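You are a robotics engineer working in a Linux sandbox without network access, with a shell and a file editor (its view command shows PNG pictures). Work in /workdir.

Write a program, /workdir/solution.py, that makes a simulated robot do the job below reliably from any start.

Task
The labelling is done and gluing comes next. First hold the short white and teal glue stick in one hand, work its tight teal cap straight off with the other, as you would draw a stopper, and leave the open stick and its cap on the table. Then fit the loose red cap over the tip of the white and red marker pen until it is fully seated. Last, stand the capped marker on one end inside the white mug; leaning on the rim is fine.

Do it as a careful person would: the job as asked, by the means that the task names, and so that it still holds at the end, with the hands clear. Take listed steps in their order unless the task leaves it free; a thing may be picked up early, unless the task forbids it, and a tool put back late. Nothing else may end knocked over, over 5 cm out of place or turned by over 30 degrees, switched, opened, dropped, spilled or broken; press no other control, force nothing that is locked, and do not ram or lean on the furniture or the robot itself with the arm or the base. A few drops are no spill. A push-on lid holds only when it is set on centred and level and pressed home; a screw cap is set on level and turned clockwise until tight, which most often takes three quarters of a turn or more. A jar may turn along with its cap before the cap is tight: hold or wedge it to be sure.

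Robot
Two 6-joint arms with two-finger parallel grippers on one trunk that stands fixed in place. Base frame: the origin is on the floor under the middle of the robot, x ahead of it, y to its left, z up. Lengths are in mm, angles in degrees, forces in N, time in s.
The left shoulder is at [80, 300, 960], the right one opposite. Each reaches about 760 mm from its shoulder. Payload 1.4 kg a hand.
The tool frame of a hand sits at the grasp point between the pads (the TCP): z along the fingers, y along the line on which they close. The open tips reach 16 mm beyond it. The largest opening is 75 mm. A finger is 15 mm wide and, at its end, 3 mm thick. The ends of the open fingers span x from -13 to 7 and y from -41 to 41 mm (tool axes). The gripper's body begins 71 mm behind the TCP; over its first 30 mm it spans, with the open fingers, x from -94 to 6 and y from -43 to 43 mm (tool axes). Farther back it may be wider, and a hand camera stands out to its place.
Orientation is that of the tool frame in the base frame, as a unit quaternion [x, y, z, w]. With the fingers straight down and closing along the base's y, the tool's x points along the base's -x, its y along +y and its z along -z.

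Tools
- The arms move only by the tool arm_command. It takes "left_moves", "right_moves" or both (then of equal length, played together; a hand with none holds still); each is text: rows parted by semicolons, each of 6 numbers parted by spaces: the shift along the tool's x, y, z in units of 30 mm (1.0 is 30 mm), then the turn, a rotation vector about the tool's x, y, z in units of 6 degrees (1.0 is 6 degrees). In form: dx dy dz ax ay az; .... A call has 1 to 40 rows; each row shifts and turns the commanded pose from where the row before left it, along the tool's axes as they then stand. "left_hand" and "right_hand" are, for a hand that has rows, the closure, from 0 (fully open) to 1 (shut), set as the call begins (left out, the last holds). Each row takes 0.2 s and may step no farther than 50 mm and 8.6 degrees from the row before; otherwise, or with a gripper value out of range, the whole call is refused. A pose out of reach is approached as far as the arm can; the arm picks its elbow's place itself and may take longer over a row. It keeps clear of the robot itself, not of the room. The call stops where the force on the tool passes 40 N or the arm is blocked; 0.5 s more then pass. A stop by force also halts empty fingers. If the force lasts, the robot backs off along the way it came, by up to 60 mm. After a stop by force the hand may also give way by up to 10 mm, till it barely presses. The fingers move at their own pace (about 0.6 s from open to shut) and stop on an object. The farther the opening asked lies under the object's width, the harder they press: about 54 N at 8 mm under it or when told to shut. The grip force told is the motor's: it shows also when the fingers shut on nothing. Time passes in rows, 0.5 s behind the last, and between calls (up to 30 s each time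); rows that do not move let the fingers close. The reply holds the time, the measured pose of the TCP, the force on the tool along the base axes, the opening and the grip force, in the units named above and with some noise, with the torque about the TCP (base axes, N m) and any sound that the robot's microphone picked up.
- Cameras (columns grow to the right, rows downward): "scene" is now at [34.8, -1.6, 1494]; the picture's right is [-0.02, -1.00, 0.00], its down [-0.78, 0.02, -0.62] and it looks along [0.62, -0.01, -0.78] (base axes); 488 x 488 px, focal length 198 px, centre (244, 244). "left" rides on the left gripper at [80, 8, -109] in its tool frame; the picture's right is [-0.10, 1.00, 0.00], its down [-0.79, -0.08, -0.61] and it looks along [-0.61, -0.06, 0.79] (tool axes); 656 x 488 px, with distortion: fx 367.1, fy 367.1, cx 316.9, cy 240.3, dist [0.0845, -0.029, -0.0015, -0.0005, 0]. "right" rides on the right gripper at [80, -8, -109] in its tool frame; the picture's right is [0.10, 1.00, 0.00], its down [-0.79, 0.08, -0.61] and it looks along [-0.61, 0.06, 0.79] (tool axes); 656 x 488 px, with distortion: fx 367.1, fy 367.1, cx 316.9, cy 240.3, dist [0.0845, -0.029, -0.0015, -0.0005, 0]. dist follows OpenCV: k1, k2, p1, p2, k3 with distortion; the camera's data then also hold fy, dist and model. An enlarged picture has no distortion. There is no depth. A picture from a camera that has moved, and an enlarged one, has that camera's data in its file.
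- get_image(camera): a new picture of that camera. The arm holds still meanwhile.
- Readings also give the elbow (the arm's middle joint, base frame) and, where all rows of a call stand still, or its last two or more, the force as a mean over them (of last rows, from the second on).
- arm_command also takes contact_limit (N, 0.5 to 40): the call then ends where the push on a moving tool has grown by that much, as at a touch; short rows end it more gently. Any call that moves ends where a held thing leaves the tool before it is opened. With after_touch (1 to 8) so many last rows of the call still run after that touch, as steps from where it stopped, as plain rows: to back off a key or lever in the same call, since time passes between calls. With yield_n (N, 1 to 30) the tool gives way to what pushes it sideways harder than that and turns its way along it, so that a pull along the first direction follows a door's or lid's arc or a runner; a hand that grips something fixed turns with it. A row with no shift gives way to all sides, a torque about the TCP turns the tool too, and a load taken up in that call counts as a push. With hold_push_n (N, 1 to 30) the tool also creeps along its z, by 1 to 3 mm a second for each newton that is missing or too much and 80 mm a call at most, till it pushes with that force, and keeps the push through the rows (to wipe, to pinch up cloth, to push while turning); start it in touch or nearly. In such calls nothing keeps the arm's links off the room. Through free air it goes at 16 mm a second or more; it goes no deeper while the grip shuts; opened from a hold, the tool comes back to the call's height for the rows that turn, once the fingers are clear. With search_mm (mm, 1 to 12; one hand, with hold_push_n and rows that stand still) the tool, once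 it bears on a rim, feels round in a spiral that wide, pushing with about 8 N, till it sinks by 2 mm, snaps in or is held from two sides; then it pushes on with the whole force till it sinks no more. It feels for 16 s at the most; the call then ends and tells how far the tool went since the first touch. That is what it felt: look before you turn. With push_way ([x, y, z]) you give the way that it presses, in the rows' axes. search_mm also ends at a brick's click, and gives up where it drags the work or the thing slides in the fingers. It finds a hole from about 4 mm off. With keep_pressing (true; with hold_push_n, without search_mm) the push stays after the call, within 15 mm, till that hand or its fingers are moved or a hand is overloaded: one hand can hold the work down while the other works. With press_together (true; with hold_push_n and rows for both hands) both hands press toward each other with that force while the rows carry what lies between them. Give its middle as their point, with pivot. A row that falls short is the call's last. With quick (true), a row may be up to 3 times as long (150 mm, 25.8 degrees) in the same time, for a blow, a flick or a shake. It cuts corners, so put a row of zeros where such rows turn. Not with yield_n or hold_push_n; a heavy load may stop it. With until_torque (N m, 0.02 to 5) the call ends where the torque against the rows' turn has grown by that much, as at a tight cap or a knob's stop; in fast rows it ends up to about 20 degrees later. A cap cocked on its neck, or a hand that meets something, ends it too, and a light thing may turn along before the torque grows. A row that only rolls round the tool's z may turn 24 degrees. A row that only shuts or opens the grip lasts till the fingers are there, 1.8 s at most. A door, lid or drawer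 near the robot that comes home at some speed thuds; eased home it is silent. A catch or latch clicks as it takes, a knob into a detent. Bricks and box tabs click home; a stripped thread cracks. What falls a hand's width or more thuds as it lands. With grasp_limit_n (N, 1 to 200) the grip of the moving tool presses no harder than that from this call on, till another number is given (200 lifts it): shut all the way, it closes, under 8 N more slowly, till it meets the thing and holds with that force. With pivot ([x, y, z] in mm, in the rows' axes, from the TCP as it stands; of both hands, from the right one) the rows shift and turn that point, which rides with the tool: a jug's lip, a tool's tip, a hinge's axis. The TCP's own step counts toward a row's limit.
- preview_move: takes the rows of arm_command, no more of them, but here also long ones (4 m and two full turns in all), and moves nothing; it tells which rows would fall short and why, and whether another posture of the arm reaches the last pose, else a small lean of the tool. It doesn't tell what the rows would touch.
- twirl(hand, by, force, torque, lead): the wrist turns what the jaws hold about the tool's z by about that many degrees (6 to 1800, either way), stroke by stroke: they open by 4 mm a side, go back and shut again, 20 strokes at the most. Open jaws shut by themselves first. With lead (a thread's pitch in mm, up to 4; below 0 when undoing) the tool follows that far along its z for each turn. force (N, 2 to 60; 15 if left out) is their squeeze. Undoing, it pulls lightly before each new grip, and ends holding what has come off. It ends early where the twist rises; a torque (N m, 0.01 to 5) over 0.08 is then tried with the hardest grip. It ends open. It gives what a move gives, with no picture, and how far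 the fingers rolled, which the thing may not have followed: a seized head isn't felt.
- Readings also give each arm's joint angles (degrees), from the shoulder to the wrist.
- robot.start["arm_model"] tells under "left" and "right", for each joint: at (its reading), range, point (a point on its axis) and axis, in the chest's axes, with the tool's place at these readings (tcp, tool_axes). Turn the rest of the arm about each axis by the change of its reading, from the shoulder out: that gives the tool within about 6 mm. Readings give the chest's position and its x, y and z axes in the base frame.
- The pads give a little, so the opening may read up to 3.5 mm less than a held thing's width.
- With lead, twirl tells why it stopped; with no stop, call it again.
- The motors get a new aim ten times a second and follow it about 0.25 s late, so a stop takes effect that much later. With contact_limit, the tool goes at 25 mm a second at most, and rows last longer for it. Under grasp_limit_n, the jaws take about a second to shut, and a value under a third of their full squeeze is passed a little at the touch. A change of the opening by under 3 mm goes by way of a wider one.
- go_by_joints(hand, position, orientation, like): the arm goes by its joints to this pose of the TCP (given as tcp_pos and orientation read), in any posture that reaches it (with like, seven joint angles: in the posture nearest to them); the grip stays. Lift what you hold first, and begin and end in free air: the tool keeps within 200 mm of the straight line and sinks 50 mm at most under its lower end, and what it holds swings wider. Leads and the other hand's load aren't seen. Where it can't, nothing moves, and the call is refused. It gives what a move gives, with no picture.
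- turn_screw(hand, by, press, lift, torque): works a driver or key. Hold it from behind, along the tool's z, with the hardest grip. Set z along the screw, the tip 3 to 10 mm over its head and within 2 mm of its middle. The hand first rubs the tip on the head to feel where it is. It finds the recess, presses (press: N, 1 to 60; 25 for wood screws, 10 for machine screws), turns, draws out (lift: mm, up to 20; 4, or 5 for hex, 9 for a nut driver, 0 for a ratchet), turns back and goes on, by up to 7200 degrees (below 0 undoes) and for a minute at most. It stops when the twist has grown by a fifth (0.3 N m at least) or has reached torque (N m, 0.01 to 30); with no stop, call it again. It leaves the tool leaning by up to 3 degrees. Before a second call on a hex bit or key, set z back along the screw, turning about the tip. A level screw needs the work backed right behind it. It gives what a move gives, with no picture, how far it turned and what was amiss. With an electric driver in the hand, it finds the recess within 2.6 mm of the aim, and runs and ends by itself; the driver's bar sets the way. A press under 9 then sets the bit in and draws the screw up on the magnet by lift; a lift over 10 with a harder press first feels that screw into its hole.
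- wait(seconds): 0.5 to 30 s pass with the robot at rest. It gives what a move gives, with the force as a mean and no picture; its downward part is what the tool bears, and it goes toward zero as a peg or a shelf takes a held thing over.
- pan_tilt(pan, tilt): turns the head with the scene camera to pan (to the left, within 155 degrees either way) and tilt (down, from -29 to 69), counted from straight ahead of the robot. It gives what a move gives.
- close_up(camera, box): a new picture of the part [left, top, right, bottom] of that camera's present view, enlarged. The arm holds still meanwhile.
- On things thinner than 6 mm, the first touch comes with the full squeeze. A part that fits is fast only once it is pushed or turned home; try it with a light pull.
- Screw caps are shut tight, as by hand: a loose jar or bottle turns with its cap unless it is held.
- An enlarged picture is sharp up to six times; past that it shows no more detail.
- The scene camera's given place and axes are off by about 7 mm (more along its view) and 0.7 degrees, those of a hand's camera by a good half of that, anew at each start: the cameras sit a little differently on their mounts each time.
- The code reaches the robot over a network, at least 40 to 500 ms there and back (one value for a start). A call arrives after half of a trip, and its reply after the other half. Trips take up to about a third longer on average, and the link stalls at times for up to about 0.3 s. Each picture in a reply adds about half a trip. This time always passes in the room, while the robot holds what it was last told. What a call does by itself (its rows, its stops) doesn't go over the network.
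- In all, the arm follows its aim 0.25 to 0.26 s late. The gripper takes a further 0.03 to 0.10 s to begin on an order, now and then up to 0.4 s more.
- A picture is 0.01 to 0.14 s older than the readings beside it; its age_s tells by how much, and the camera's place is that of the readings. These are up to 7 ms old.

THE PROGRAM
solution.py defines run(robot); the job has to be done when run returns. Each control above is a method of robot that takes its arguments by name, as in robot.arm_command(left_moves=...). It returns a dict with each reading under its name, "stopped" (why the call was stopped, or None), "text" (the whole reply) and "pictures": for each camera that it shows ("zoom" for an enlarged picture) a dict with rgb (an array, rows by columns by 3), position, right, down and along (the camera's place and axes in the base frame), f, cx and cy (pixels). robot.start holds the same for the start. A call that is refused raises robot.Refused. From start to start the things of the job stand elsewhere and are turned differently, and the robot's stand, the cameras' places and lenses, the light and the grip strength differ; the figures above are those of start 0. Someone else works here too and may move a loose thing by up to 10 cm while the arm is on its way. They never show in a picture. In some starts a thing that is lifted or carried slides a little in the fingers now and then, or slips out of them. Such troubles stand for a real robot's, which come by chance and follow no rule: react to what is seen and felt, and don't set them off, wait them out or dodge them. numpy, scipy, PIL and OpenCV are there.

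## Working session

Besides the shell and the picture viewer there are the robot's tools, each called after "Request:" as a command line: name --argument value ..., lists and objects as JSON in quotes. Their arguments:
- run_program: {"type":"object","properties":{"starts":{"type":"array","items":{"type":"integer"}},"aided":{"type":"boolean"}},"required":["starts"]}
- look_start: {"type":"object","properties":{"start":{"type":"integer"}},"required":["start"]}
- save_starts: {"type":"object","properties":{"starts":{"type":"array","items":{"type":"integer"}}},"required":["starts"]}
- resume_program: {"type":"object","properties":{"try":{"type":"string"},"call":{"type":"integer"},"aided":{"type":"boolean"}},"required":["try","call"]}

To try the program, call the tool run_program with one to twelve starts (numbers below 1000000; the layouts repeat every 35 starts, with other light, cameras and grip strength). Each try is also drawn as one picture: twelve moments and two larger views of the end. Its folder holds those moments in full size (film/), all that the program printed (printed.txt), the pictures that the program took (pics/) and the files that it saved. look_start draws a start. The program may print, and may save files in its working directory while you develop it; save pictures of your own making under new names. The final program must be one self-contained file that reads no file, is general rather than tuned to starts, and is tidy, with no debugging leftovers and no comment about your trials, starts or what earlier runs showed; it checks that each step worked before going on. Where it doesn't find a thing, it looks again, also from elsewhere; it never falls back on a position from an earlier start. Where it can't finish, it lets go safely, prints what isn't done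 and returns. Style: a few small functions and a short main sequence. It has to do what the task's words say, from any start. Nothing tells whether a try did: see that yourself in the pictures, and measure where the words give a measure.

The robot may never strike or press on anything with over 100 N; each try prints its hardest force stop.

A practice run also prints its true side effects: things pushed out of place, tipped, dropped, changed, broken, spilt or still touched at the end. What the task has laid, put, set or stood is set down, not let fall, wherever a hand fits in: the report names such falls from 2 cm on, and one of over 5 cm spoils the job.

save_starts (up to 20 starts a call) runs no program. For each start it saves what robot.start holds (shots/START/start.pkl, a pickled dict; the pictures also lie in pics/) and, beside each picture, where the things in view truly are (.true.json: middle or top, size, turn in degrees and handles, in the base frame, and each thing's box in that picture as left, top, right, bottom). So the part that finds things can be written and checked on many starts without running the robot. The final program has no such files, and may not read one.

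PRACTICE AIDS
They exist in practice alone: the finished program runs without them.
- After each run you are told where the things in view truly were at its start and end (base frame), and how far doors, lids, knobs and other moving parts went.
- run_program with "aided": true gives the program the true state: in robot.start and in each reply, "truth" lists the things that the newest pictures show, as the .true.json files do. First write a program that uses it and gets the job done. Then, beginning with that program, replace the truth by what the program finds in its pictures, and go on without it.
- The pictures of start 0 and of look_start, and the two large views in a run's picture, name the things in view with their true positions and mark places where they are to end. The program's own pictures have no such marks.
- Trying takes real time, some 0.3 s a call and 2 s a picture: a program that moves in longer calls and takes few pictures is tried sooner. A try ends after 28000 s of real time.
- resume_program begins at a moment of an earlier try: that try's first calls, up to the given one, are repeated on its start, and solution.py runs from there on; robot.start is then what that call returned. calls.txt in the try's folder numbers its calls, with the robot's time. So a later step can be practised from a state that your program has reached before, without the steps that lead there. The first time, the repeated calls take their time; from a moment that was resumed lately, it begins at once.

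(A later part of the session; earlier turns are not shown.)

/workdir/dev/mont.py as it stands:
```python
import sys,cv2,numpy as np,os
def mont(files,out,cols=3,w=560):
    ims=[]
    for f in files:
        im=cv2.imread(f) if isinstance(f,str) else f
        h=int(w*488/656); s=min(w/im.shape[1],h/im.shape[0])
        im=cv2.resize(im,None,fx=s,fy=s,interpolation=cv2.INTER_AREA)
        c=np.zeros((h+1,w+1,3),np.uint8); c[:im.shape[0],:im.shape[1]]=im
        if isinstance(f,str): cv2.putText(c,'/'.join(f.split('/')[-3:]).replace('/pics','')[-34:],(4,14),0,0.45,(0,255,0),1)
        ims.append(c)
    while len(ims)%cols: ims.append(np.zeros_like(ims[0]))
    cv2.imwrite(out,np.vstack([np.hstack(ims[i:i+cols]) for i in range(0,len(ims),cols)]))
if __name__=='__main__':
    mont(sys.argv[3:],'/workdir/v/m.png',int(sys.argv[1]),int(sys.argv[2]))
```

View /workdir/v/m.png

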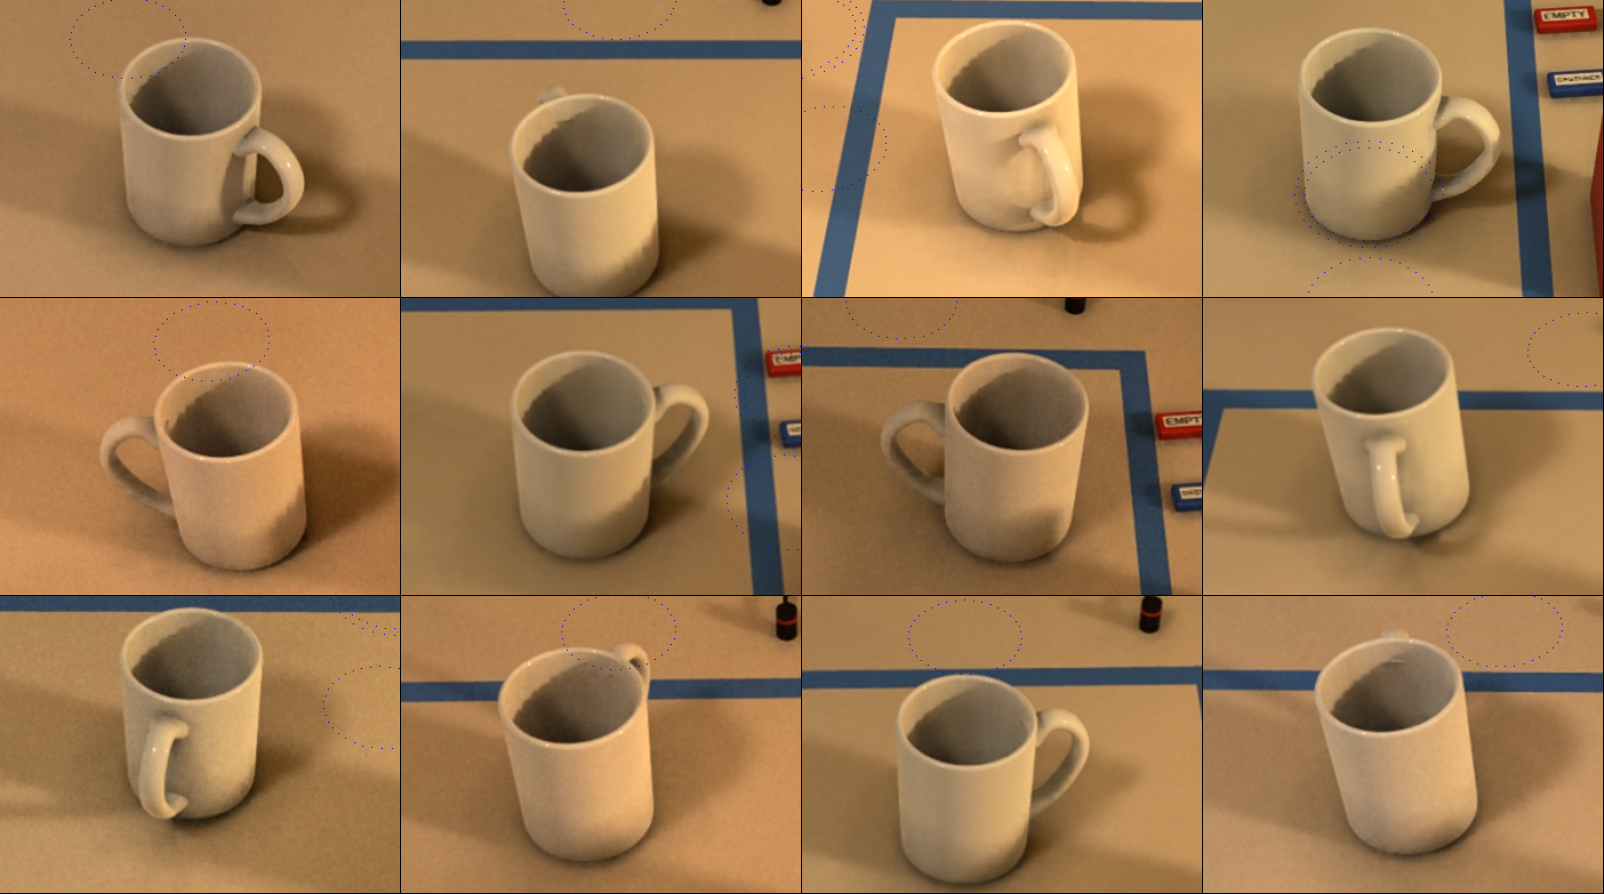

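```bash
cd /workdir && ls . src dev runs && cat src/a_geo.py src/b_vis.py
```

```text
.:
dev
pics
runs
shots
solution.py
src
start0
v

dev:
c1.py
c2.py
c3.py
c4.py
c5.py
camerr.py
dbg.py
e1.py
e2.py
e3.py
e4.py
k1.py
lib0.py
lib1.py
mont.py
show.py
t1.py
t2.py
t3.py
t4.py
vis1.py

runs:
003_start1
004_start1
005_start1
006_start1
007_start1
008_start0
008_start11
008_start12
008_start13
008_start16
008_start2
008_start24
008_start29
008_start3
008_start31
008_start7
008_start9
009_start0
009_start3
010_start0
011_start0
012_start0
013_start0
014_start0
015_start0

src:
a_geo.py
b_vis.py
c_hand.py
"""Open the glue stick, cap the marker and stand it in the mug.

The scene camera finds the things, the hand cameras guide each grasp, and every
step is checked before the next begins. Lengths are in mm, angles in degrees.
"""
from itertools import product
from typing import NamedTuple

import cv2
import numpy as np
from numpy.linalg import norm
from scipy.spatial import cKDTree
from scipy.spatial.transform import Rotation

X, Y, Z = np.eye(3)
TABLE = 750
MUG_RADIUS, MUG_HEIGHT, MUG_FLOOR = 39, 95, 8


class Shape(NamedTuple):
    """A round thing: parts are (from, to, radius, coloured), counted from the end that is held."""
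    name: str
    colour: str
    parts: tuple


BARREL = ((0, 9, 8.16, True), (9, 98.4, 8.5, False))
MARKER = Shape("marker", "red", BARREL + ((98.4, 117, 6.12, True), (117, 134, 1.85, True)))
CAPPED_MARKER = Shape("capped marker", "red", BARREL + ((98.4, 140.4, 8.1, True),))
RED_CAP = Shape("red cap", "red", ((0, 42, 8.1, True),))
GLUE = Shape("glue stick", "teal", ((0, 27.8, 9.85, True), (27.8, 79.4, 10.3, False), (79.4, 88, 9.85, True)))
OPEN_GLUE = Shape("open glue stick", "teal", ((0, 8.6, 9.85, True), (8.6, 60.2, 10.3, False),
                                              (60.2, 72, 8.5, True), (72, 82, 7.5, False)))
GLUE_CAP = Shape("glue cap", "teal", GLUE.parts[:1])

# Outline of an open finger as its own camera sees it (tool frame).
FINGER_OUTLINE = np.array([[4.9, 45.2, -11.2], [6.2, 39.85, 13.7], [4.5, 37.9, 15.4],
                           [-4.4, 37.4, 13.7], [-19.3, 37.6, -1.1]])


class Trouble(Exception):
    """A step did not work out."""


# ---------------------------------------------------------------- geometry

def unit(v):
    return v / (norm(v, axis=-1, keepdims=True) + 1e-12)


def across(v, axis):
    """The part of v that is square to a unit axis."""
    return v - axis * (v @ axis)


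def turn(vector):
    return Rotation.from_rotvec(vector, degrees=True).as_matrix()


def turn_between(a, b):
    return Rotation.from_matrix(b @ a.T).as_rotvec(degrees=True)


class Pose(NamedTuple):
    p: np.ndarray
    R: np.ndarray

    def moved(self, shift, spin=(0, 0, 0)):
        return Pose(self.p + shift, turn(spin) @ self.R)

    def toward(self, other, share):
        return self.moved((other.p - self.p) * share, turn_between(self.R, other.R) * share)


class Rod(NamedTuple):
    """Where a round thing is: its held end and the direction to its other end."""
    shape: Shape
    end: np.ndarray
    axis: np.ndarray

    @property
    def length(self):
        return self.shape.parts[-1][1]

    @property
    def radius(self):
        return self.shape.parts[0][2]

    @property
    def middle(self):
        return self.at(self.length / 2)

    def at(self, distance):
        return self.end + self.axis * distance

    def moved(self, shift):
        return self._replace(end=self.end + shift)

    def in_tool(self, pose):
        return Rod(self.shape, (self.end - pose.p) @ pose.R, self.axis @ pose.R)

    def in_base(self, pose):
        return Rod(self.shape, pose.p + pose.R @ self.end, pose.R @ self.axis)


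def tool_axes(axis, tilt, facing=-Z):
    """Tool axes for holding a rod: fingers along `facing`, then leant toward the rod's axis by `tilt`."""
    fingers = unit(across(facing, axis))
    return np.column_stack([axis, np.cross(fingers, axis), fingers]) @ turn(Y * tilt)


def reach_margin(side, pose):
    """How far a pose lies inside an arm's reach and joint ranges (mm or degrees, whichever is least)."""
    wrist = pose.p - pose.R @ [44, 0, 166.3] - [60, 300 * side, 960]
    out = unit(across(wrist, Z))
    normal, fingers = np.cross(Z, out), pose.R[:, 2]
    link = unit(across(fingers, normal))
    far, high = (wrist - 74 * link) @ out - 20, (wrist - 74 * link) @ Z
    bend = np.arccos(np.clip((far ** 2 + high ** 2 - 264 ** 2 - 252 ** 2) / (2 * 264 * 252), -1, 1))
    shoulder = np.degrees(np.arctan2(far, high) - np.arctan2(252 * np.sin(bend), 264 + 252 * np.cos(bend)))
    elbow = np.degrees(bend) + 13.75
    pitch = np.degrees(np.arctan2(link @ out, link @ Z)) % 360 - shoulder - elbow
    yaw = np.degrees(np.arcsin(fingers @ normal))
    roll = np.degrees(np.arccos(np.clip(np.cross(normal, link) @ pose.R[:, 0], -1, 1)))
    return min(516 - np.hypot(far, high), 118 - shoulder, 165 - elbow, 88 - abs(pitch), 88 - abs(yaw), 118 - roll)


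# ---------------------------------------------------------------- seeing

def sample(image, points):
    points = points.astype(np.float32)
    return cv2.remap(image, points[..., 0], points[..., 1], cv2.INTER_LINEAR)


class View:
    """A picture without distortion, with its camera's place."""

    def __init__(self, reply):
        picture, = reply["pictures"].values()
        self.f, self.centre = picture["f"], np.array([picture["cx"], picture["cy"]])
        self.eye = np.array(picture["position"], float)
        self.axes = np.column_stack([picture["right"], picture["down"], picture["along"]])
        rgb = np.ascontiguousarray(picture["rgb"], np.float32)
        valid = np.ones(rgb.shape[:2], np.float32)
        if "dist" in picture:
            lens = np.array([[self.f, 0, picture["cx"]], [0, picture["fy"], picture["cy"]], [0, 0, 1]])
            rgb, valid = (cv2.undistort(image, lens, np.array(picture["dist"], float)) for image in (rgb, valid))
        self.rgb = cv2.GaussianBlur(rgb, (0, 0), 0.7)
        self.valid = cv2.erode(valid, np.ones((11, 11)), borderValue=0)
        red, green, blue = np.log(self.rgb + 6).transpose(2, 0, 1)
        redness = red - green - np.clip(np.median(red - green), 0.1, 0.45)
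        blueness = blue - green - np.clip(np.median(blue - green), -0.6, -0.2)
        self.masks = {"red": np.float32(redness > 0.45), "teal": np.float32((redness < -0.52) & (blueness < 0.3))}

    def depth(self, points):
        return (points - self.eye) @ self.axes[:, 2]

    def project(self, points):
        local = (points - self.eye) @ self.axes
        return self.centre + self.f * local[..., :2] / local[..., 2:]

    def ray(self, pixels):
        return (pixels - self.centre) / self.f @ self.axes[:, :2].T + self.axes[:, 2]

    def at_height(self, pixels, height):
        ray = self.ray(pixels)
        return self.eye + ray * (height - self.eye[2]) / ray[..., 2:]

    def normals(self, points, tangents):
        """Directions in the picture that are square to the edges through these points."""
        return unit(self.project(points + 0.1 * tangents) - self.project(points)) @ [[0, 1], [-1, 0]]

    def shows(self, pixels):
        return sample(self.valid, pixels[None])[0] > 0.99

    def patches(self, colour):
        contours, _ = cv2.findContours(np.uint8(self.masks[colour]), cv2.RETR_EXTERNAL, cv2.CHAIN_APPROX_NONE)
        return [contour[:, 0].astype(float) for contour in contours if cv2.contourArea(contour) > 15]

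    def edges(self, colour):
        """Edge points of the patches of one colour, to a fraction of a pixel, and their outward normals."""
        patches = self.patches(colour)
        points = np.vstack(patches)
        normals = unit(np.vstack([np.roll(p, -2, 0) - np.roll(p, 2, 0) for p in patches])) @ [[0, 1], [-1, 0]]
        steps = np.arange(-3, 3.1, 0.5)
        change = np.diff(sample(self.rgb, points[:, None] + steps[:, None] * normals[:, None]), axis=1)
        weight = (4 * (change @ [1, -1.35, 0]) ** 2 + (change ** 2).sum(2)) ** 1.5 + 1e-9
        points += normals * (weight @ (steps[1:] - 0.25) / weight.sum(1))[:, None]
        shown = self.shows(points)
        return points[shown], normals[shown]

    def contrast(self, points, tangents, blur, channel):
        """How fast the brightness changes across the edges through these points."""
        light = cv2.GaussianBlur(np.log(self.rgb[..., channel] + 10), (0, 0), blur)
        slope = sample(np.dstack(np.gradient(light)[::-1]), self.project(points))
        return (slope * self.normals(points, tangents)).sum(-1)


def outline(view, rod, step=0.8):
    """The visible edges of a rod's coloured parts: points, their pixels and their outward normals."""
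    sight = view.eye - rod.end
    front = unit(across(sight, rod.axis))
    flank = np.cross(rod.axis, front)
    parts = ((0, 0, 0, False),) + rod.shape.parts + ((0, 0, 0, False),)
    edges = []
    for before, (start, stop, radius, coloured), after in zip(parts, parts[1:], parts[2:]):
        if not coloured:
            continue
        half = np.arccos(min(radius / (sight @ front), 0.9))
        for sign, where, (_, _, next_radius, next_coloured) in ((-1, start, before), (1, stop, after)):
            out = front * np.cos(half) + sign * flank * np.sin(half)
            edges.append((rod.at(np.arange(start + step / 2, stop, step)[:, None]) + radius * out, out, rod.axis))
            faces_us = sign * (sight @ rod.axis - where) > 0
            ring = max(radius, next_radius) if faces_us else radius
            arc = (half, 2 * np.pi - half) if faces_us and next_radius < radius - 2 else (-half, half)
            angle = np.arange(*arc, step / ring)
            aside = np.abs(np.sin(angle)) * ring
            angle = angle[(aside <= radius) & (aside >= next_radius * next_coloured), None]
            edges.append((rod.at(where) + ring * (front * np.cos(angle) + flank * np.sin(angle)),
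                          sign * rod.axis, flank * np.cos(angle) - front * np.sin(angle)))
    points, outward, tangents = np.concatenate([np.broadcast_arrays(*edge) for edge in edges], axis=1)
    pixels, normals = view.project(points), view.normals(points, tangents)
    normals *= np.sign(((view.project(points + 0.1 * outward) - pixels) * normals).sum(1))[:, None]
    return points, pixels, normals


def slide(view, rod):
    """Shift a rod a little across the view to where its outline encloses its colour best."""
    _, pixels, normals = outline(view, rod, 2)
    scale = view.f / view.depth(rod.middle)
    shifts = np.mgrid[-14:15:2, -14:15:2].reshape(2, -1).T
    pixels = pixels + scale * shifts[:, None]
    mask = view.masks[rod.shape.colour]
    score = sum(sample(mask, pixels - normals * scale * width) - sample(mask, pixels + normals * scale * width)
                for width in (1.5, 4)).mean(1)
    return score.max(), rod.moved(view.axes[:, :2] @ shifts[score.argmax()])


def fit(view, rod, play, swing):
    """Fit a rod to the picture's edges, trusting the guess to `play` mm and `swing` degrees.

    Returns the share of its outline that lies on edges, and the fitted rod."""
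    seen, seen_normals = view.edges(rod.shape.colour)
    if len(seen) < 10:
        return 0, rod
    guess = rod
    trust = np.diag(np.r_[np.ones(3) / play, np.ones(3) / np.radians(swing)] ** 2)
    for slack in np.r_[np.geomspace(4 * view.f / view.depth(rod.middle), 0.7, 10), 0.7, 0.7]:
        points, pixels, normals = outline(view, rod)
        near = 2 + slack
        apart, pair = cKDTree(np.c_[pixels, near * normals]).query(np.c_[seen, near * seen_normals])
        miss = ((seen - pixels[pair]) * normals[pair]).sum(1)
        local = (points[pair] - view.eye) @ view.axes
        slope = np.c_[normals[pair], -(normals[pair] * local[:, :2]).sum(1) / local[:, 2]]
        slope = slope * view.f / local[:, 2:] @ view.axes.T
        slope = np.c_[slope, np.cross(points[pair] - rod.middle, slope)]
        weight = 0.1 * (apart < 3 * near) / (slack * (1 + (miss / slack) ** 2)) ** 2
        back = np.r_[guess.middle - rod.middle, np.cross(rod.axis, guess.axis)]
        change = np.linalg.solve(slope.T * weight @ slope + trust, slope.T * weight @ miss + trust @ back)
        axis = turn(np.degrees(change[3:])) @ rod.axis
        rod = Rod(rod.shape, rod.middle + change[:3] - axis * rod.length / 2, axis)
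    shown = view.shows(pixels)
    found = cKDTree(np.c_[seen, 2 * seen_normals]).query(np.c_[pixels, 2 * normals])[0] < 2
    return (found & shown).sum() / max(shown.sum(), 60), rod


def best_fit(view, guesses, play, swing, least):
    likely = sorted((slide(view, rod) for rod in guesses), key=lambda pair: -pair[0])[:5]
    share, rod = max((fit(view, rod, play, swing) for _, rod in likely), key=lambda pair: pair[0], default=(0, None))
    return rod if share >= least else None


def spot(view, rod, within=30, swing=5, least=0.6):
    """The rod as the picture shows it near where it is expected, or None."""
    guesses = [rod]
    for patch, (start, stop, _, coloured) in product(view.patches(rod.shape.colour), rod.shape.parts):
        part = rod.at((start + stop) / 2)
        shift = view.eye + view.ray(patch.mean(0)) * view.depth(part) - part
        if coloured and norm(shift) < within:
            guesses.append(rod.moved(shift))
    return best_fit(view, guesses, 15, swing, least) if len(guesses) > 1 else None


def on_table(view, shape):
    """The thing wherever it lies or stands on the table in this picture, or None."""
    model = Rod(shape, np.zeros(3), X)
    lying = [Rod(shape, Z * model.radius, turn(Z * yaw) @ X) for yaw in np.arange(0, 360, 7.5)]
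    standing = [Rod(shape, Z * model.length, -Z)] * (model.length < 50)
    guesses = []
    for patch in view.patches(shape.colour):
        if 12 < norm(np.ptp(view.at_height(patch, TABLE), axis=0)) < 130:
            for rod, (start, stop, _, _) in product(standing + lying, shape.parts[::2]):
                part = rod.at((start + stop) / 2)
                guesses.append(rod.moved(view.at_height(patch.mean(0), TABLE + part[2]) - part))
    return best_fit(view, guesses, 6, 3, 0.7)


def find_mug(view, near, within):
    """The middle of the mug's rim: a bright ring over two upright sides and a round foot. Or None."""
    angle = np.linspace(0, 2 * np.pi, 36, endpoint=False)
    out = np.c_[np.cos(angle), np.sin(angle), 0 * angle]
    best = np.array([*near[:2], TABLE + MUG_HEIGHT])
    for step, span in ((3.5, within), (0.7, 5)):
        steps = np.arange(-span, span + 0.1, step)
        rims = best + np.array(list(product(steps, steps, [0])))
        rims = rims[view.shows(view.project(rims)), None]
        inner, outer, foot = (view.contrast(rims + out * radius - Z * depth, np.cross(Z, out), 0.7, 2)
                              for radius, depth in ((MUG_RADIUS - 5, 0), (MUG_RADIUS, 0), (MUG_RADIUS - 2, 90)))
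        inner, outer, foot = (edge / (np.abs(edge) + 0.02) for edge in (inner, outer, foot))
        score = -inner.mean(1) + outer.mean(1) + 0.5 * np.abs(foot[:, out[:, 0] < 0]).mean(1)
        best = rims[score.argmax(), 0]
    view.score = score.max()
    return best if score.max() > 0.0 else None


def camera_shift(view, pose):
    """How far a hand's camera sits from its given place (tool axes), judged by the open fingers."""
    points, tangents = [], []
    for side in (1, -1):
        corners = FINGER_OUTLINE * [1, side, 1]
        for a, b, count in zip(corners, corners[1:], (12, 4, 6, 8)):
            points += [a + (b - a) * (i + 0.5) / count for i in range(count)]
            tangents += [side * unit(b - a)] * count
    best = np.zeros(3)
    for step, count, blur in ((1.25, 12, 1.8), (0.25, 6, 1)):
        shifts = best + step * np.array(list(product(range(-count, count + 1), repeat=3)))
        edge = view.contrast(pose.p + (points - shifts[:, None]) @ pose.R.T, tangents @ pose.R.T, blur, 0)
        best = shifts[(edge / np.sqrt(np.abs(edge) + 0.005)).mean(1).argmax()]
    return best
```

```bash
cd /workdir && cat src/c_hand.py dev/dbg.py dev/e1.py dev/e4.py dev/c5.py dev/show.py
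```

```text
# ---------------------------------------------------------------- moving

class Hand:
    """One arm: its measured pose, the pose that it is told to hold, and what it carries."""

    def __init__(self, robot, name, side):
        self.robot, self.name, self.side = robot, name, side
        self.read(robot.wait(seconds=0.5))
        self.aim = self.pose
        self.mount = None
        self.load = None

    def read(self, reply):
        self.pose = Pose(np.array(reply[self.name + "_tcp_pos"], float),
                         Rotation.from_quat(reply[self.name + "_orientation"]).as_matrix())
        self.gap = reply[self.name + "_finger_gap"]
        return reply

    @property
    def held(self):
        return self.load.in_base(self.pose)

    def look(self):
        self.read(self.robot.wait(seconds=0.5))
        view = View(self.robot.get_image(camera=self.name))
        p, R = self.pose
        if self.mount is None:
            self.mount = Pose((view.eye - p) @ R + camera_shift(view, self.pose), R.T @ view.axes)
        view.eye, view.axes = p + R @ self.mount.p, R @ self.mount.R
        return view

    def grip(self, gap):
        self.read(self.robot.arm_command(**{self.name + "_moves": "; ".join(["0 0 0 0 0 0"] * 5),
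                                            self.name + "_hand": 1 - gap / 75}))

    def go(self, pose, step=30, **options):
        return move({self: pose}, step, **options)

    def nudge(self, pose, step=10, **options):
        """Move by what is missing to a pose, keeping the lead that the soft joints need."""
        return self.go(self.aim.moved(pose.p - self.pose.p, turn_between(self.pose.R, pose.R)), step, **options)

    def settle(self, pose, within=1.5, tries=4, step=10):
        for _ in range(tries):
            if norm(pose.p - self.pose.p) < within and norm(turn_between(self.pose.R, pose.R)) < within:
                break
            self.nudge(pose, step)


def play(paths, **options):
    """Run one hand or both through lists of poses, in one call."""
    for hand, path in paths.items():
        rows = [np.r_[(b.p - a.p) @ a.R / 30, turn_between(a.R, b.R) @ a.R / 6]
                for a, b in zip([hand.aim] + path, path + path[-1:])]
        options[hand.name + "_moves"] = "; ".join(" ".join(f"{value:.5f}" for value in row) for row in rows)
    reply = hand.robot.arm_command(**options)
    fell_short = any(key.startswith(hand.name + " hand") for hand in paths for key in reply)
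    for hand, path in paths.items():
        hand.read(reply)
        hand.aim = hand.pose if fell_short or reply["stopped"] else path[-1]
    if fell_short or reply["stopped"]:
        raise Trouble(f"a move ended early ({reply['stopped'] or 'out of reach'})")
    return reply


def move(goals, step=30, **options):
    """Take one hand or both straight to their goals, `step` mm a row."""
    count = max(max(norm(goal.p - hand.aim.p) / step, norm(turn_between(hand.aim.R, goal.R)) / 6)
                for hand, goal in goals.items())
    count = int(np.clip(np.ceil(count), 1, 39))
    return play({hand: [hand.aim.toward(goal, (i + 1) / count) for i in range(count)]
                 for hand, goal in goals.items()}, **options)



# ================= development only
import pickle, time, sys, traceback
np.set_printoptions(precision=2, suppress=True, linewidth=220)
LOGF=open('trace.txt','w'); REPL=[]; VIEWS=[]; TRUTH={}
def log(*a): print(f'[{len(REPL)}]',*a,file=LOGF,flush=True)
class Spy:
    def __init__(s,r): s._r=r; s.Refused=r.Refused; s.start=r.start; TRUTH.update({t['name']:t for t in r.start.get('truth',[])})
    def __getattr__(s,n):
        f=getattr(s._r,n)
        def call(**kw):
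            r=f(**kw); REPL.append((n,kw,{k:v for k,v in r.items() if k!='pictures'}))
            TRUTH.update({t['name']:dict(t,call=len(REPL)) for t in r.get('truth',[])})
            extra={k:v for k,v in r.items() if not k.startswith(('left_','right_','chest','head','left joints','right joints')) and k not in('text','pictures','truth','clock') and v is not None}
            if extra and n in('arm_command','wait'): log('   EXTRA',extra)
            return r
        return call
def true(*names):
    for n in names:
        t=TRUTH.get(n)
        if t: log('      TRUE',n,t['centre'],'yaw',t['yaw'],'tilt',t['tilt'],t['foot_top_z'],'@',t.get('call'))
_play=play
def play(paths,**o):
    try: return _play(paths,**o)
    finally:
        r=REPL[-1][2]; who='<'.join([f.name for f in traceback.extract_stack()[-2:-8:-1] if f.name not in('go','move','run','wrapper','<module>') and f.name[0]!='_'][:3])
        for h,g in paths.items():
            g=g[-1]; log(' mv',h.name[0],who,'at',h.pose.p.round(1).tolist(),'lead',(g.p-h.pose.p).round(1).tolist(),turn_between(h.pose.R,g.R).round(1).tolist(),'F',r.get(h.name+'_wrist_force'),'gap',h.gap,'marg %.0f'%reach_margin(h.side,g))
_best=best_fit; _fit=fit; SH=[]
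def fit(*a):
    r=_fit(*a); SH.append(r); return r
def best_fit(view,guesses,play,swing,least):
    SH.clear(); r=_best(view,guesses,play,swing,least)
    if SH:
        s,q=max(SH,key=lambda x:x[0]); log('   fit',q.shape.name,'share %.2f'%s,'OK' if r else 'REJECT','end',q.end,'axis',q.axis.round(3).tolist())
        VIEWS.append((view.call,view.eye,view.axes,tuple(q.shape),q.end,q.axis,s))
    return r
_vi=View.__init__
def _init(s,reply): _vi(s,reply); s.call=len(REPL)
View.__init__=_init
_run=run
def run(robot):
    t=time.time()
    try: _run(Spy(robot))
    except Exception: log(traceback.format_exc()); print('CRASH',traceback.format_exc()[-300:])
    finally:
        pickle.dump((REPL,VIEWS),open('log.pkl','wb')); log('real %.0f s'%(time.time()-t))
def zoom(robot, scene, point, half):
    (u, v), k = scene.project(point), half * scene.f / scene.depth(point)
    return View(robot.close_up(camera="scene", box=[int(x) for x in (u - k, v - k, u + k, v + k)]))
def pick(hand, rod, where, tilt, facing, deep, stand):
    def goal(rod):
        R = tool_axes(rod.axis, tilt, facing)
        return Pose(rod.at(where) - unit(across(facing, rod.axis)) * deep, R)
    hand.go(goal(rod).moved(Z * 75 + (rod.axis*25 if rod.length>100 else 0)))
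    for lift in stand:
        rod = spot(hand.look(), rod, 40, swing=3 if rod.length<50 or lift<10 else 6)
        if hand.gap>60: hand.grip(45)
        hand.settle(goal(rod).moved(Z * lift), tries=3 if lift>0 else 2)
    rod = spot(hand.look(), rod, 40, swing=3); log('before close', rod.in_tool(hand.pose)[1:])
    hand.grip(0)
    hand.load = rod.in_tool(hand.pose)
    hand.go(hand.aim.moved(Z * 60),15)
    hand.load = spot(hand.look(), hand.held, 30, swing=3, least=.4).in_tool(hand.pose); log('in hand', hand.load[1:], hand.gap)
def run(robot):
    L, R = Hand(robot, 'left', 1), Hand(robot, 'right', -1)
    robot.pan_tilt(pan=0, tilt=55)
    move({h: Pose(np.array([330, 420 * h.side, 930.]), tool_axes(-X, 0)) for h in (L, R)})
    L.look(); R.look(); scene = View(robot.get_image(camera='scene'))
    m = np.array(TRUTH['marker pen']['centre'])
    pick(L, Rod(MARKER, m + 67 * Y, -Y), 25, 30, -Z, 6, (28, 0))
    L.go(Pose(np.array([m[0], 200, 850.]), tool_axes(-Y, 30)))
    c = m + [79, -13, 34]
    pick(R, Rod(RED_CAP, c, -Z), 13, 55, unit(across(c - [60, -300, 0], Z)), 0, (40, 0))
    f = turn(Y * 30) @ -Z
    R.go(Pose(np.array([m[0], -60, 840.]), tool_axes(Y, 55, f)))
    L.go(Pose(np.array([m[0], 100, 840.]), tool_axes(-Y, 30)))
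    for v in (R.look(), zoom(robot, scene, R.held.at(60), 150)):
        spot(v, R.held, least=.3); spot(v, L.held, least=.3)
    log(R.held[1:], L.held[1:]); true('marker pen', 'marker pen cap')
    pickle.dump([(h.aim[:], h.mount[:], h.load[1:]) for h in (L, R)], open('state.pkl', 'wb'))
def zoom(robot, scene, point, half):
    (u, v), k = scene.project(point), half * scene.f / scene.depth(point)
    return View(robot.close_up(camera="scene", box=[int(x) for x in (u - k, v - k, u + k, v + k)]))
def measure(robot, scene, L, R):
    rows, offs, angs = [], [], []
    for v in (R.look(), zoom(robot, scene, R.held.at(60), 120)):
        cap = spot(v, R.held, least=.25); pen = spot(v, L.held, least=.25)
        n = unit(np.cross(cap.at(42) - v.eye, cap.axis))
        rows.append(unit(across(n, R.held.axis))); offs.append(n @ (pen.at(117) - cap.at(42))); angs.append(-unit(np.cross(pen.at(117) - v.eye, -pen.axis)) @ cap.axis)
    a, b = (v.ray(v.project(p)) * v.depth(R.held.at(42)) for p in (cap.at(42), pen.at(117)))
    A = np.array(rows + [R.held.axis])
    off, ang = np.linalg.solve(A, offs + [0]), np.linalg.solve(A, angs + [0])
    gap = (b - a) @ R.held.axis
    log('MEAS off', off, 'ang', np.degrees(ang), 'gap %.1f' % gap)
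    return off, np.degrees(np.cross(R.held.axis, ang)), gap
def restore(robot, path):
    L, R = Hand(robot, 'left', 1), Hand(robot, 'right', -1)
    for h, sh, (a, m, l) in zip((L, R), (MARKER, RED_CAP), pickle.load(open(path, 'rb'))):
        h.aim, h.mount, h.load = Pose(*a), Pose(*m), Rod(sh, *l)
    return L, R, View(robot.get_image(camera='scene'))

def wiggle(hand, goal, axis, radii):
    a = unit(across(Z, axis))
    play({hand: [goal.moved(turn(axis * 60 * i) @ a * r) for i, r in enumerate(radii)]})
def strain(start, way, sound, steps=14):
    for i in range(steps):
        drift = across(sum(h.pose.p - start[h].p for h in start) / 2, unit(way))
        r = move({h: h.aim.moved(-h.side * way - drift, 1.3*turn_between(h.pose.R, start[h].R)) for h in start}, 3)
        if sound in str(r.get('heard')): break
    log('STRAIN', i, r.get('heard'), r['left_wrist_force'], r['right_wrist_force'], [(h.aim.p-h.pose.p).round(1) for h in start])
def run(robot):
    L, R, scene = restore(robot, '/workdir/runs/010_start0/state.pkl')
    def dist():
        zoom(robot, scene, R.held.at(60), 90); a, b = TRUTH['marker pen'], TRUTH['marker pen cap']
        log('DIST %.1f' % norm(np.subtract(a['centre'], b['centre'])), 'kink', (a['yaw']-b['yaw'])%360-180, a['tilt']+b['tilt']-180, 'tcp dist %.1f' % norm(L.pose.p-R.pose.p))
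    for bias in ([0,0,0],[2,0,0],[0,0,-2]):
        move({R:Pose(np.array([460, -135, 840.]), tool_axes(Y, 50, turn(Y * 15) @ -Z)), L:Pose(np.array([460, 10, 840.]), tool_axes(-Y, 30, turn(Y * -55) @ -Z))},10)
        R.load = spot(R.look(), R.held, least=.3).in_tool(R.pose)
        wiggle(R, R.aim, Y, np.linspace(8, 0, 30))
        for it in range(2):
            off, spin, gap = measure(robot, scene, L, R)
            lever = R.held.at(42 + gap) - R.pose.p
            axis = turn(spin) @ R.held.axis
            touch = R.aim.moved(off + bias + lever - turn(spin) @ lever + axis * gap, spin)
            goal = touch.moved(-axis * (24 if it < 1 else 7))
            R.go(goal, 4); wiggle(R, goal, axis, np.linspace(8, 0, 30))
        log('BIAS', bias); measure(robot, scene, L, R)
        L.read(REPL[-3][2]); start = {h: h.pose for h in (L, R)}
        goal = touch.moved(axis * 7)
        R.go(goal, 3); L.read(REPL[-1][2]); dist()
        wiggle(R, goal, axis, np.linspace(3, 9, 39)); wiggle(R, goal, axis, np.linspace(9, 0, 39)); L.read(REPL[-1][2]); dist()
        R.go(touch.moved(axis * 22), 3); L.read(REPL[-1][2]); dist()
        strain(start, axis * 3, 'snap', 20); dist()
        move({h: Pose(h.pose.p, start[h].R) for h in (L, R)}, 5)
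        strain(start, -axis * 3, 'pop', 14)
import pickle,json,time
exec(open('src/a_geo.py').read()); exec(open('src/b_vis.py').read())
np.set_printoptions(precision=1,suppress=True)
from mont import mont
ims=[]
for s in (0,2,3,7,9,11,12,13,16,24,29,31):
    LOG,P=pickle.load(open(f'runs/008_start{s}/log.pkl','rb'))
    T={t['name']:t for t in json.load(open(f'shots/{s}/pics/000_scene.true.json'))['things']}
    m=np.array(T['marker pen']['centre']); g=T['mug']; a=np.radians(g['yaw']); c=np.array(g['centre'][:2])-19*np.array([np.cos(a),np.sin(a)])
    v=View({'pictures':{0:P[1][1]}}); out=[]; t=time.time()
    for sh,p in ((MARKER,m),(GLUE,m+[-1,-147,2]),(RED_CAP,m+[79,-13,13])):
        r=on_table(v,sh); out.append(None if r is None else f'{r.middle-p}{r.axis}')
    t1=time.time(); k=find_mug(v,[650,50],300); t2=time.time()
    v3=View({'pictures':{0:P[3][1]}}); k3=find_mug(v3,k,100)
    v2=View({'pictures':{0:P[2][1]}}); find_mug(v2,m,120); sc=v.score; find_mug(v,[900,-250],170); b=v.score; find_mug(v,[900,400],150)
    print(s,*out,'mug',k[:2]-c,k3[:2]-c,'%.2f %.2f | false %.2f %.2f %.2f'%(sc,v3.score,v2.score,b,v.score),'%.1f %.1f s'%(t1-t,t2-t1))
    im=np.clip(v3.rgb[...,::-1]*1.4,0,255).astype(np.uint8).copy(); an=np.linspace(0,6.28,40); o=np.c_[np.cos(an),np.sin(an),0*an]
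    for r,d in ((34,0),(39,0),(37,90)):
        for x,y in v3.project(k3+o*r-Z*d): cv2.circle(im,(int(round(x)),int(round(y))),0,(255,0,0),-1)
    ims.append(im[110:370,70:420])
mont(ims,'v/m.png',4,400)
"""show.py RUN [calls...] : pictures with fitted outlines"""
import sys,pickle,glob,json
exec(open('src/a_geo.py').read()); exec(open('src/b_vis.py').read())
from mont import mont
def load(run):
    REPL,VIEWS=pickle.load(open(run+'/log.pkl','rb'))
    calls=[i+1 for i,r in enumerate(REPL) if r[0] in('get_image','close_up')]
    files=sorted(glob.glob(run+'/pics/*.png'),key=lambda f:int(f.split('/')[-1].split('_')[0]))[-len(calls):]
    return REPL,VIEWS,dict(zip(calls,files))
def view(f):
    d=json.load(open(f[:-4]+'.json')); d['rgb']=cv2.imread(f)[...,::-1]
    return View({'pictures':{'x':d}})
def picture(run,c,VIEWS,F,mark=True):
    v=view(F[c]); im=np.clip(v.rgb[...,::-1]*1.4,0,255).astype(np.uint8).copy(); txt=f"{run.split('/')[-1]} [{c}]"
    for k,eye,axes,shape,end,axis,s in VIEWS:
        if k!=c or not mark: continue
        v.eye,v.axes=eye,axes; txt+=' %.2f'%s
        for x,y in outline(v,Rod(Shape(*shape),end,axis))[1]:
            if 0<=x<im.shape[1]-1 and 0<=y<im.shape[0]-1: im[int(round(y)),int(round(x))]=(0,255,255)
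    cv2.putText(im,txt,(6,20),0,0.6,(0,255,0),2)
    return im
if __name__=='__main__':
    ims=[]
    for a in sys.argv[1:]:
        if not a.lstrip('-').isdigit(): run=a; REPL,VIEWS,F=load(run); continue
        for c in ([int(a)] if int(a)>0 else list(F)[int(a):]): ims.append(picture(run,c,VIEWS,F))
    n=len(ims); cols=min(n,3 if n<=6 else 4 if n<=16 else 5); mont(ims,'v/m.png',cols,min(656,1800//cols))
```

```bash
cd /workdir && sed -i 's/score = -inner.mean(1) + outer.mean(1)/score = inner.mean(1) - outer.mean(1)/' src/b_vis.py && PYTHONPATH=$PYTHONPATH:dev python dev/c5.py
```

```text
0 [ 0.1 -7.5 -1.5][-0. -1.  0.] [-0.5 -7.2 -1.1][-0.  1.  0.] [-1.6 -7.7 -0.6][ 0. -0. -1.] mug [-5.6 -8.9] [-6.3 -8.9] 1.95 1.68 | false 0.49 0.58 0.71 1.8 0.6 s
2 [-10.8  10.2  -1.2][-0. -1.  0.] [-9.9 12.2 -1.8][-0.  1. -0.] [-13.3  11.3  -0.8][ 0.  0. -1.] mug [-18.9  12.1] [-18.9  12.1] 1.96 1.87 | false 0.53 0.63 0.68 1.1 0.5 s
3 [ 4.2 -7.4  1.2][-0. -1. -0.] [ 3.2 -9.  -0.6][0. 1. 0.] [ 4.7 -8.8 -0.4][ 0.  0. -1.] mug [  4.7 -11.6] [  4.7 -10.9] 1.57 1.25 | false 0.47 0.65 0.73 1.5 0.5 s
7 [7.5 5.8 1. ][-0. -1. -0.] [ 7.4  4.1 -0.3][ 0.  1. -0.] [ 8.6  5.1 -0.5][ 0.  0. -1.] mug [8.5 1.9] [7.8 1.9] 1.39 1.14 | false 0.50 0.65 0.70 1.4 0.5 s
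9 [-2.5 -0.8 -1.3][-0. -1.  0.] [-2.1  0.5 -1.8][ 0.  1. -0.] [-5.3 -0.7 -0.7][ 0.  0. -1.] mug [-9.4 -0.4] [-10.1  -0.4] 2.01 1.89 | false 0.55 0.63 0.67 0.9 0.5 s
11 [ 3.2 -6.5  0.4][ 0. -1.  0.] [ 4.8 -7.4 -1.5][-0.  1. -0.] [ 3.3 -6.1 -1. ][ 0. -0. -1.] mug [ 2.6 -6.5] [ 2.6 -6.5] 1.76 1.61 | false 0.45 0.64 0.72 1.4 0.5 s
12 [-2.5 15.   2.1][-0. -1. -0.] [-2.4 13.7 -0.9][0. 1. 0.] [-1.9 14.5 -0.3][ 0.  0. -1.] mug [-2.7 13.1] [-3.4 13.1] 1.81 1.44 | false 0.51 0.67 0.75 1.5 0.5 s
13 [ 1.7  7.  -0.4][-0. -1. -0.] [ 0.9  7.1 -1.1][-0.  1.  0.] [ 0.8  6.8 -0.9][ 0.  0. -1.] mug [-3.6  5.2] [-3.6  5.2] 1.83 1.64 | false 0.44 0.60 0.65 0.9 0.5 s
16 [ 9.4 12.   0. ][-0. -1. -0.] [ 9.7 11.7 -1. ][-0.  1.  0.] [ 9.3 12.  -0.9][ 0.  0. -1.] mug [ 7.1 12.6] [ 7.1 11.9] 1.84 1.49 | false 0.51 0.65 0.82 1.7 0.6 s
24 [5.1 2.9 1.5][ 0. -1. -0.] [6.5 1.2 1.4][-0.  1. -0.] [ 6.7  3.3 -0.8][ 0. -0. -1.] mug [9.8 5.2] [9.8 5.9] 1.31 1.02 | false 0.55 0.77 0.73 0.9 0.4 s
29 [-8.8  3.5 -1.3][ 0. -1.  0.] [-6.7  5.3 -2. ][-0.  1.  0.] [-11.2   5.   -1. ][ 0. -0. -1.] mug [-18.1   5.6] [-18.1   5.6] 2.01 1.93 | false 0.47 0.59 0.75 1.5 0.5 s
31 [16.2  5.2  1.1][ 0. -1. -0.] [15.2  3.7  1. ][0. 1. 0.] [17.4  4.8 -0.2][-0.  0. -1.] mug [21.2  4.7] [19.8  3.3] 1.11 0.94 | false 0.53 0.65 0.61 0.9 0.5 s
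```

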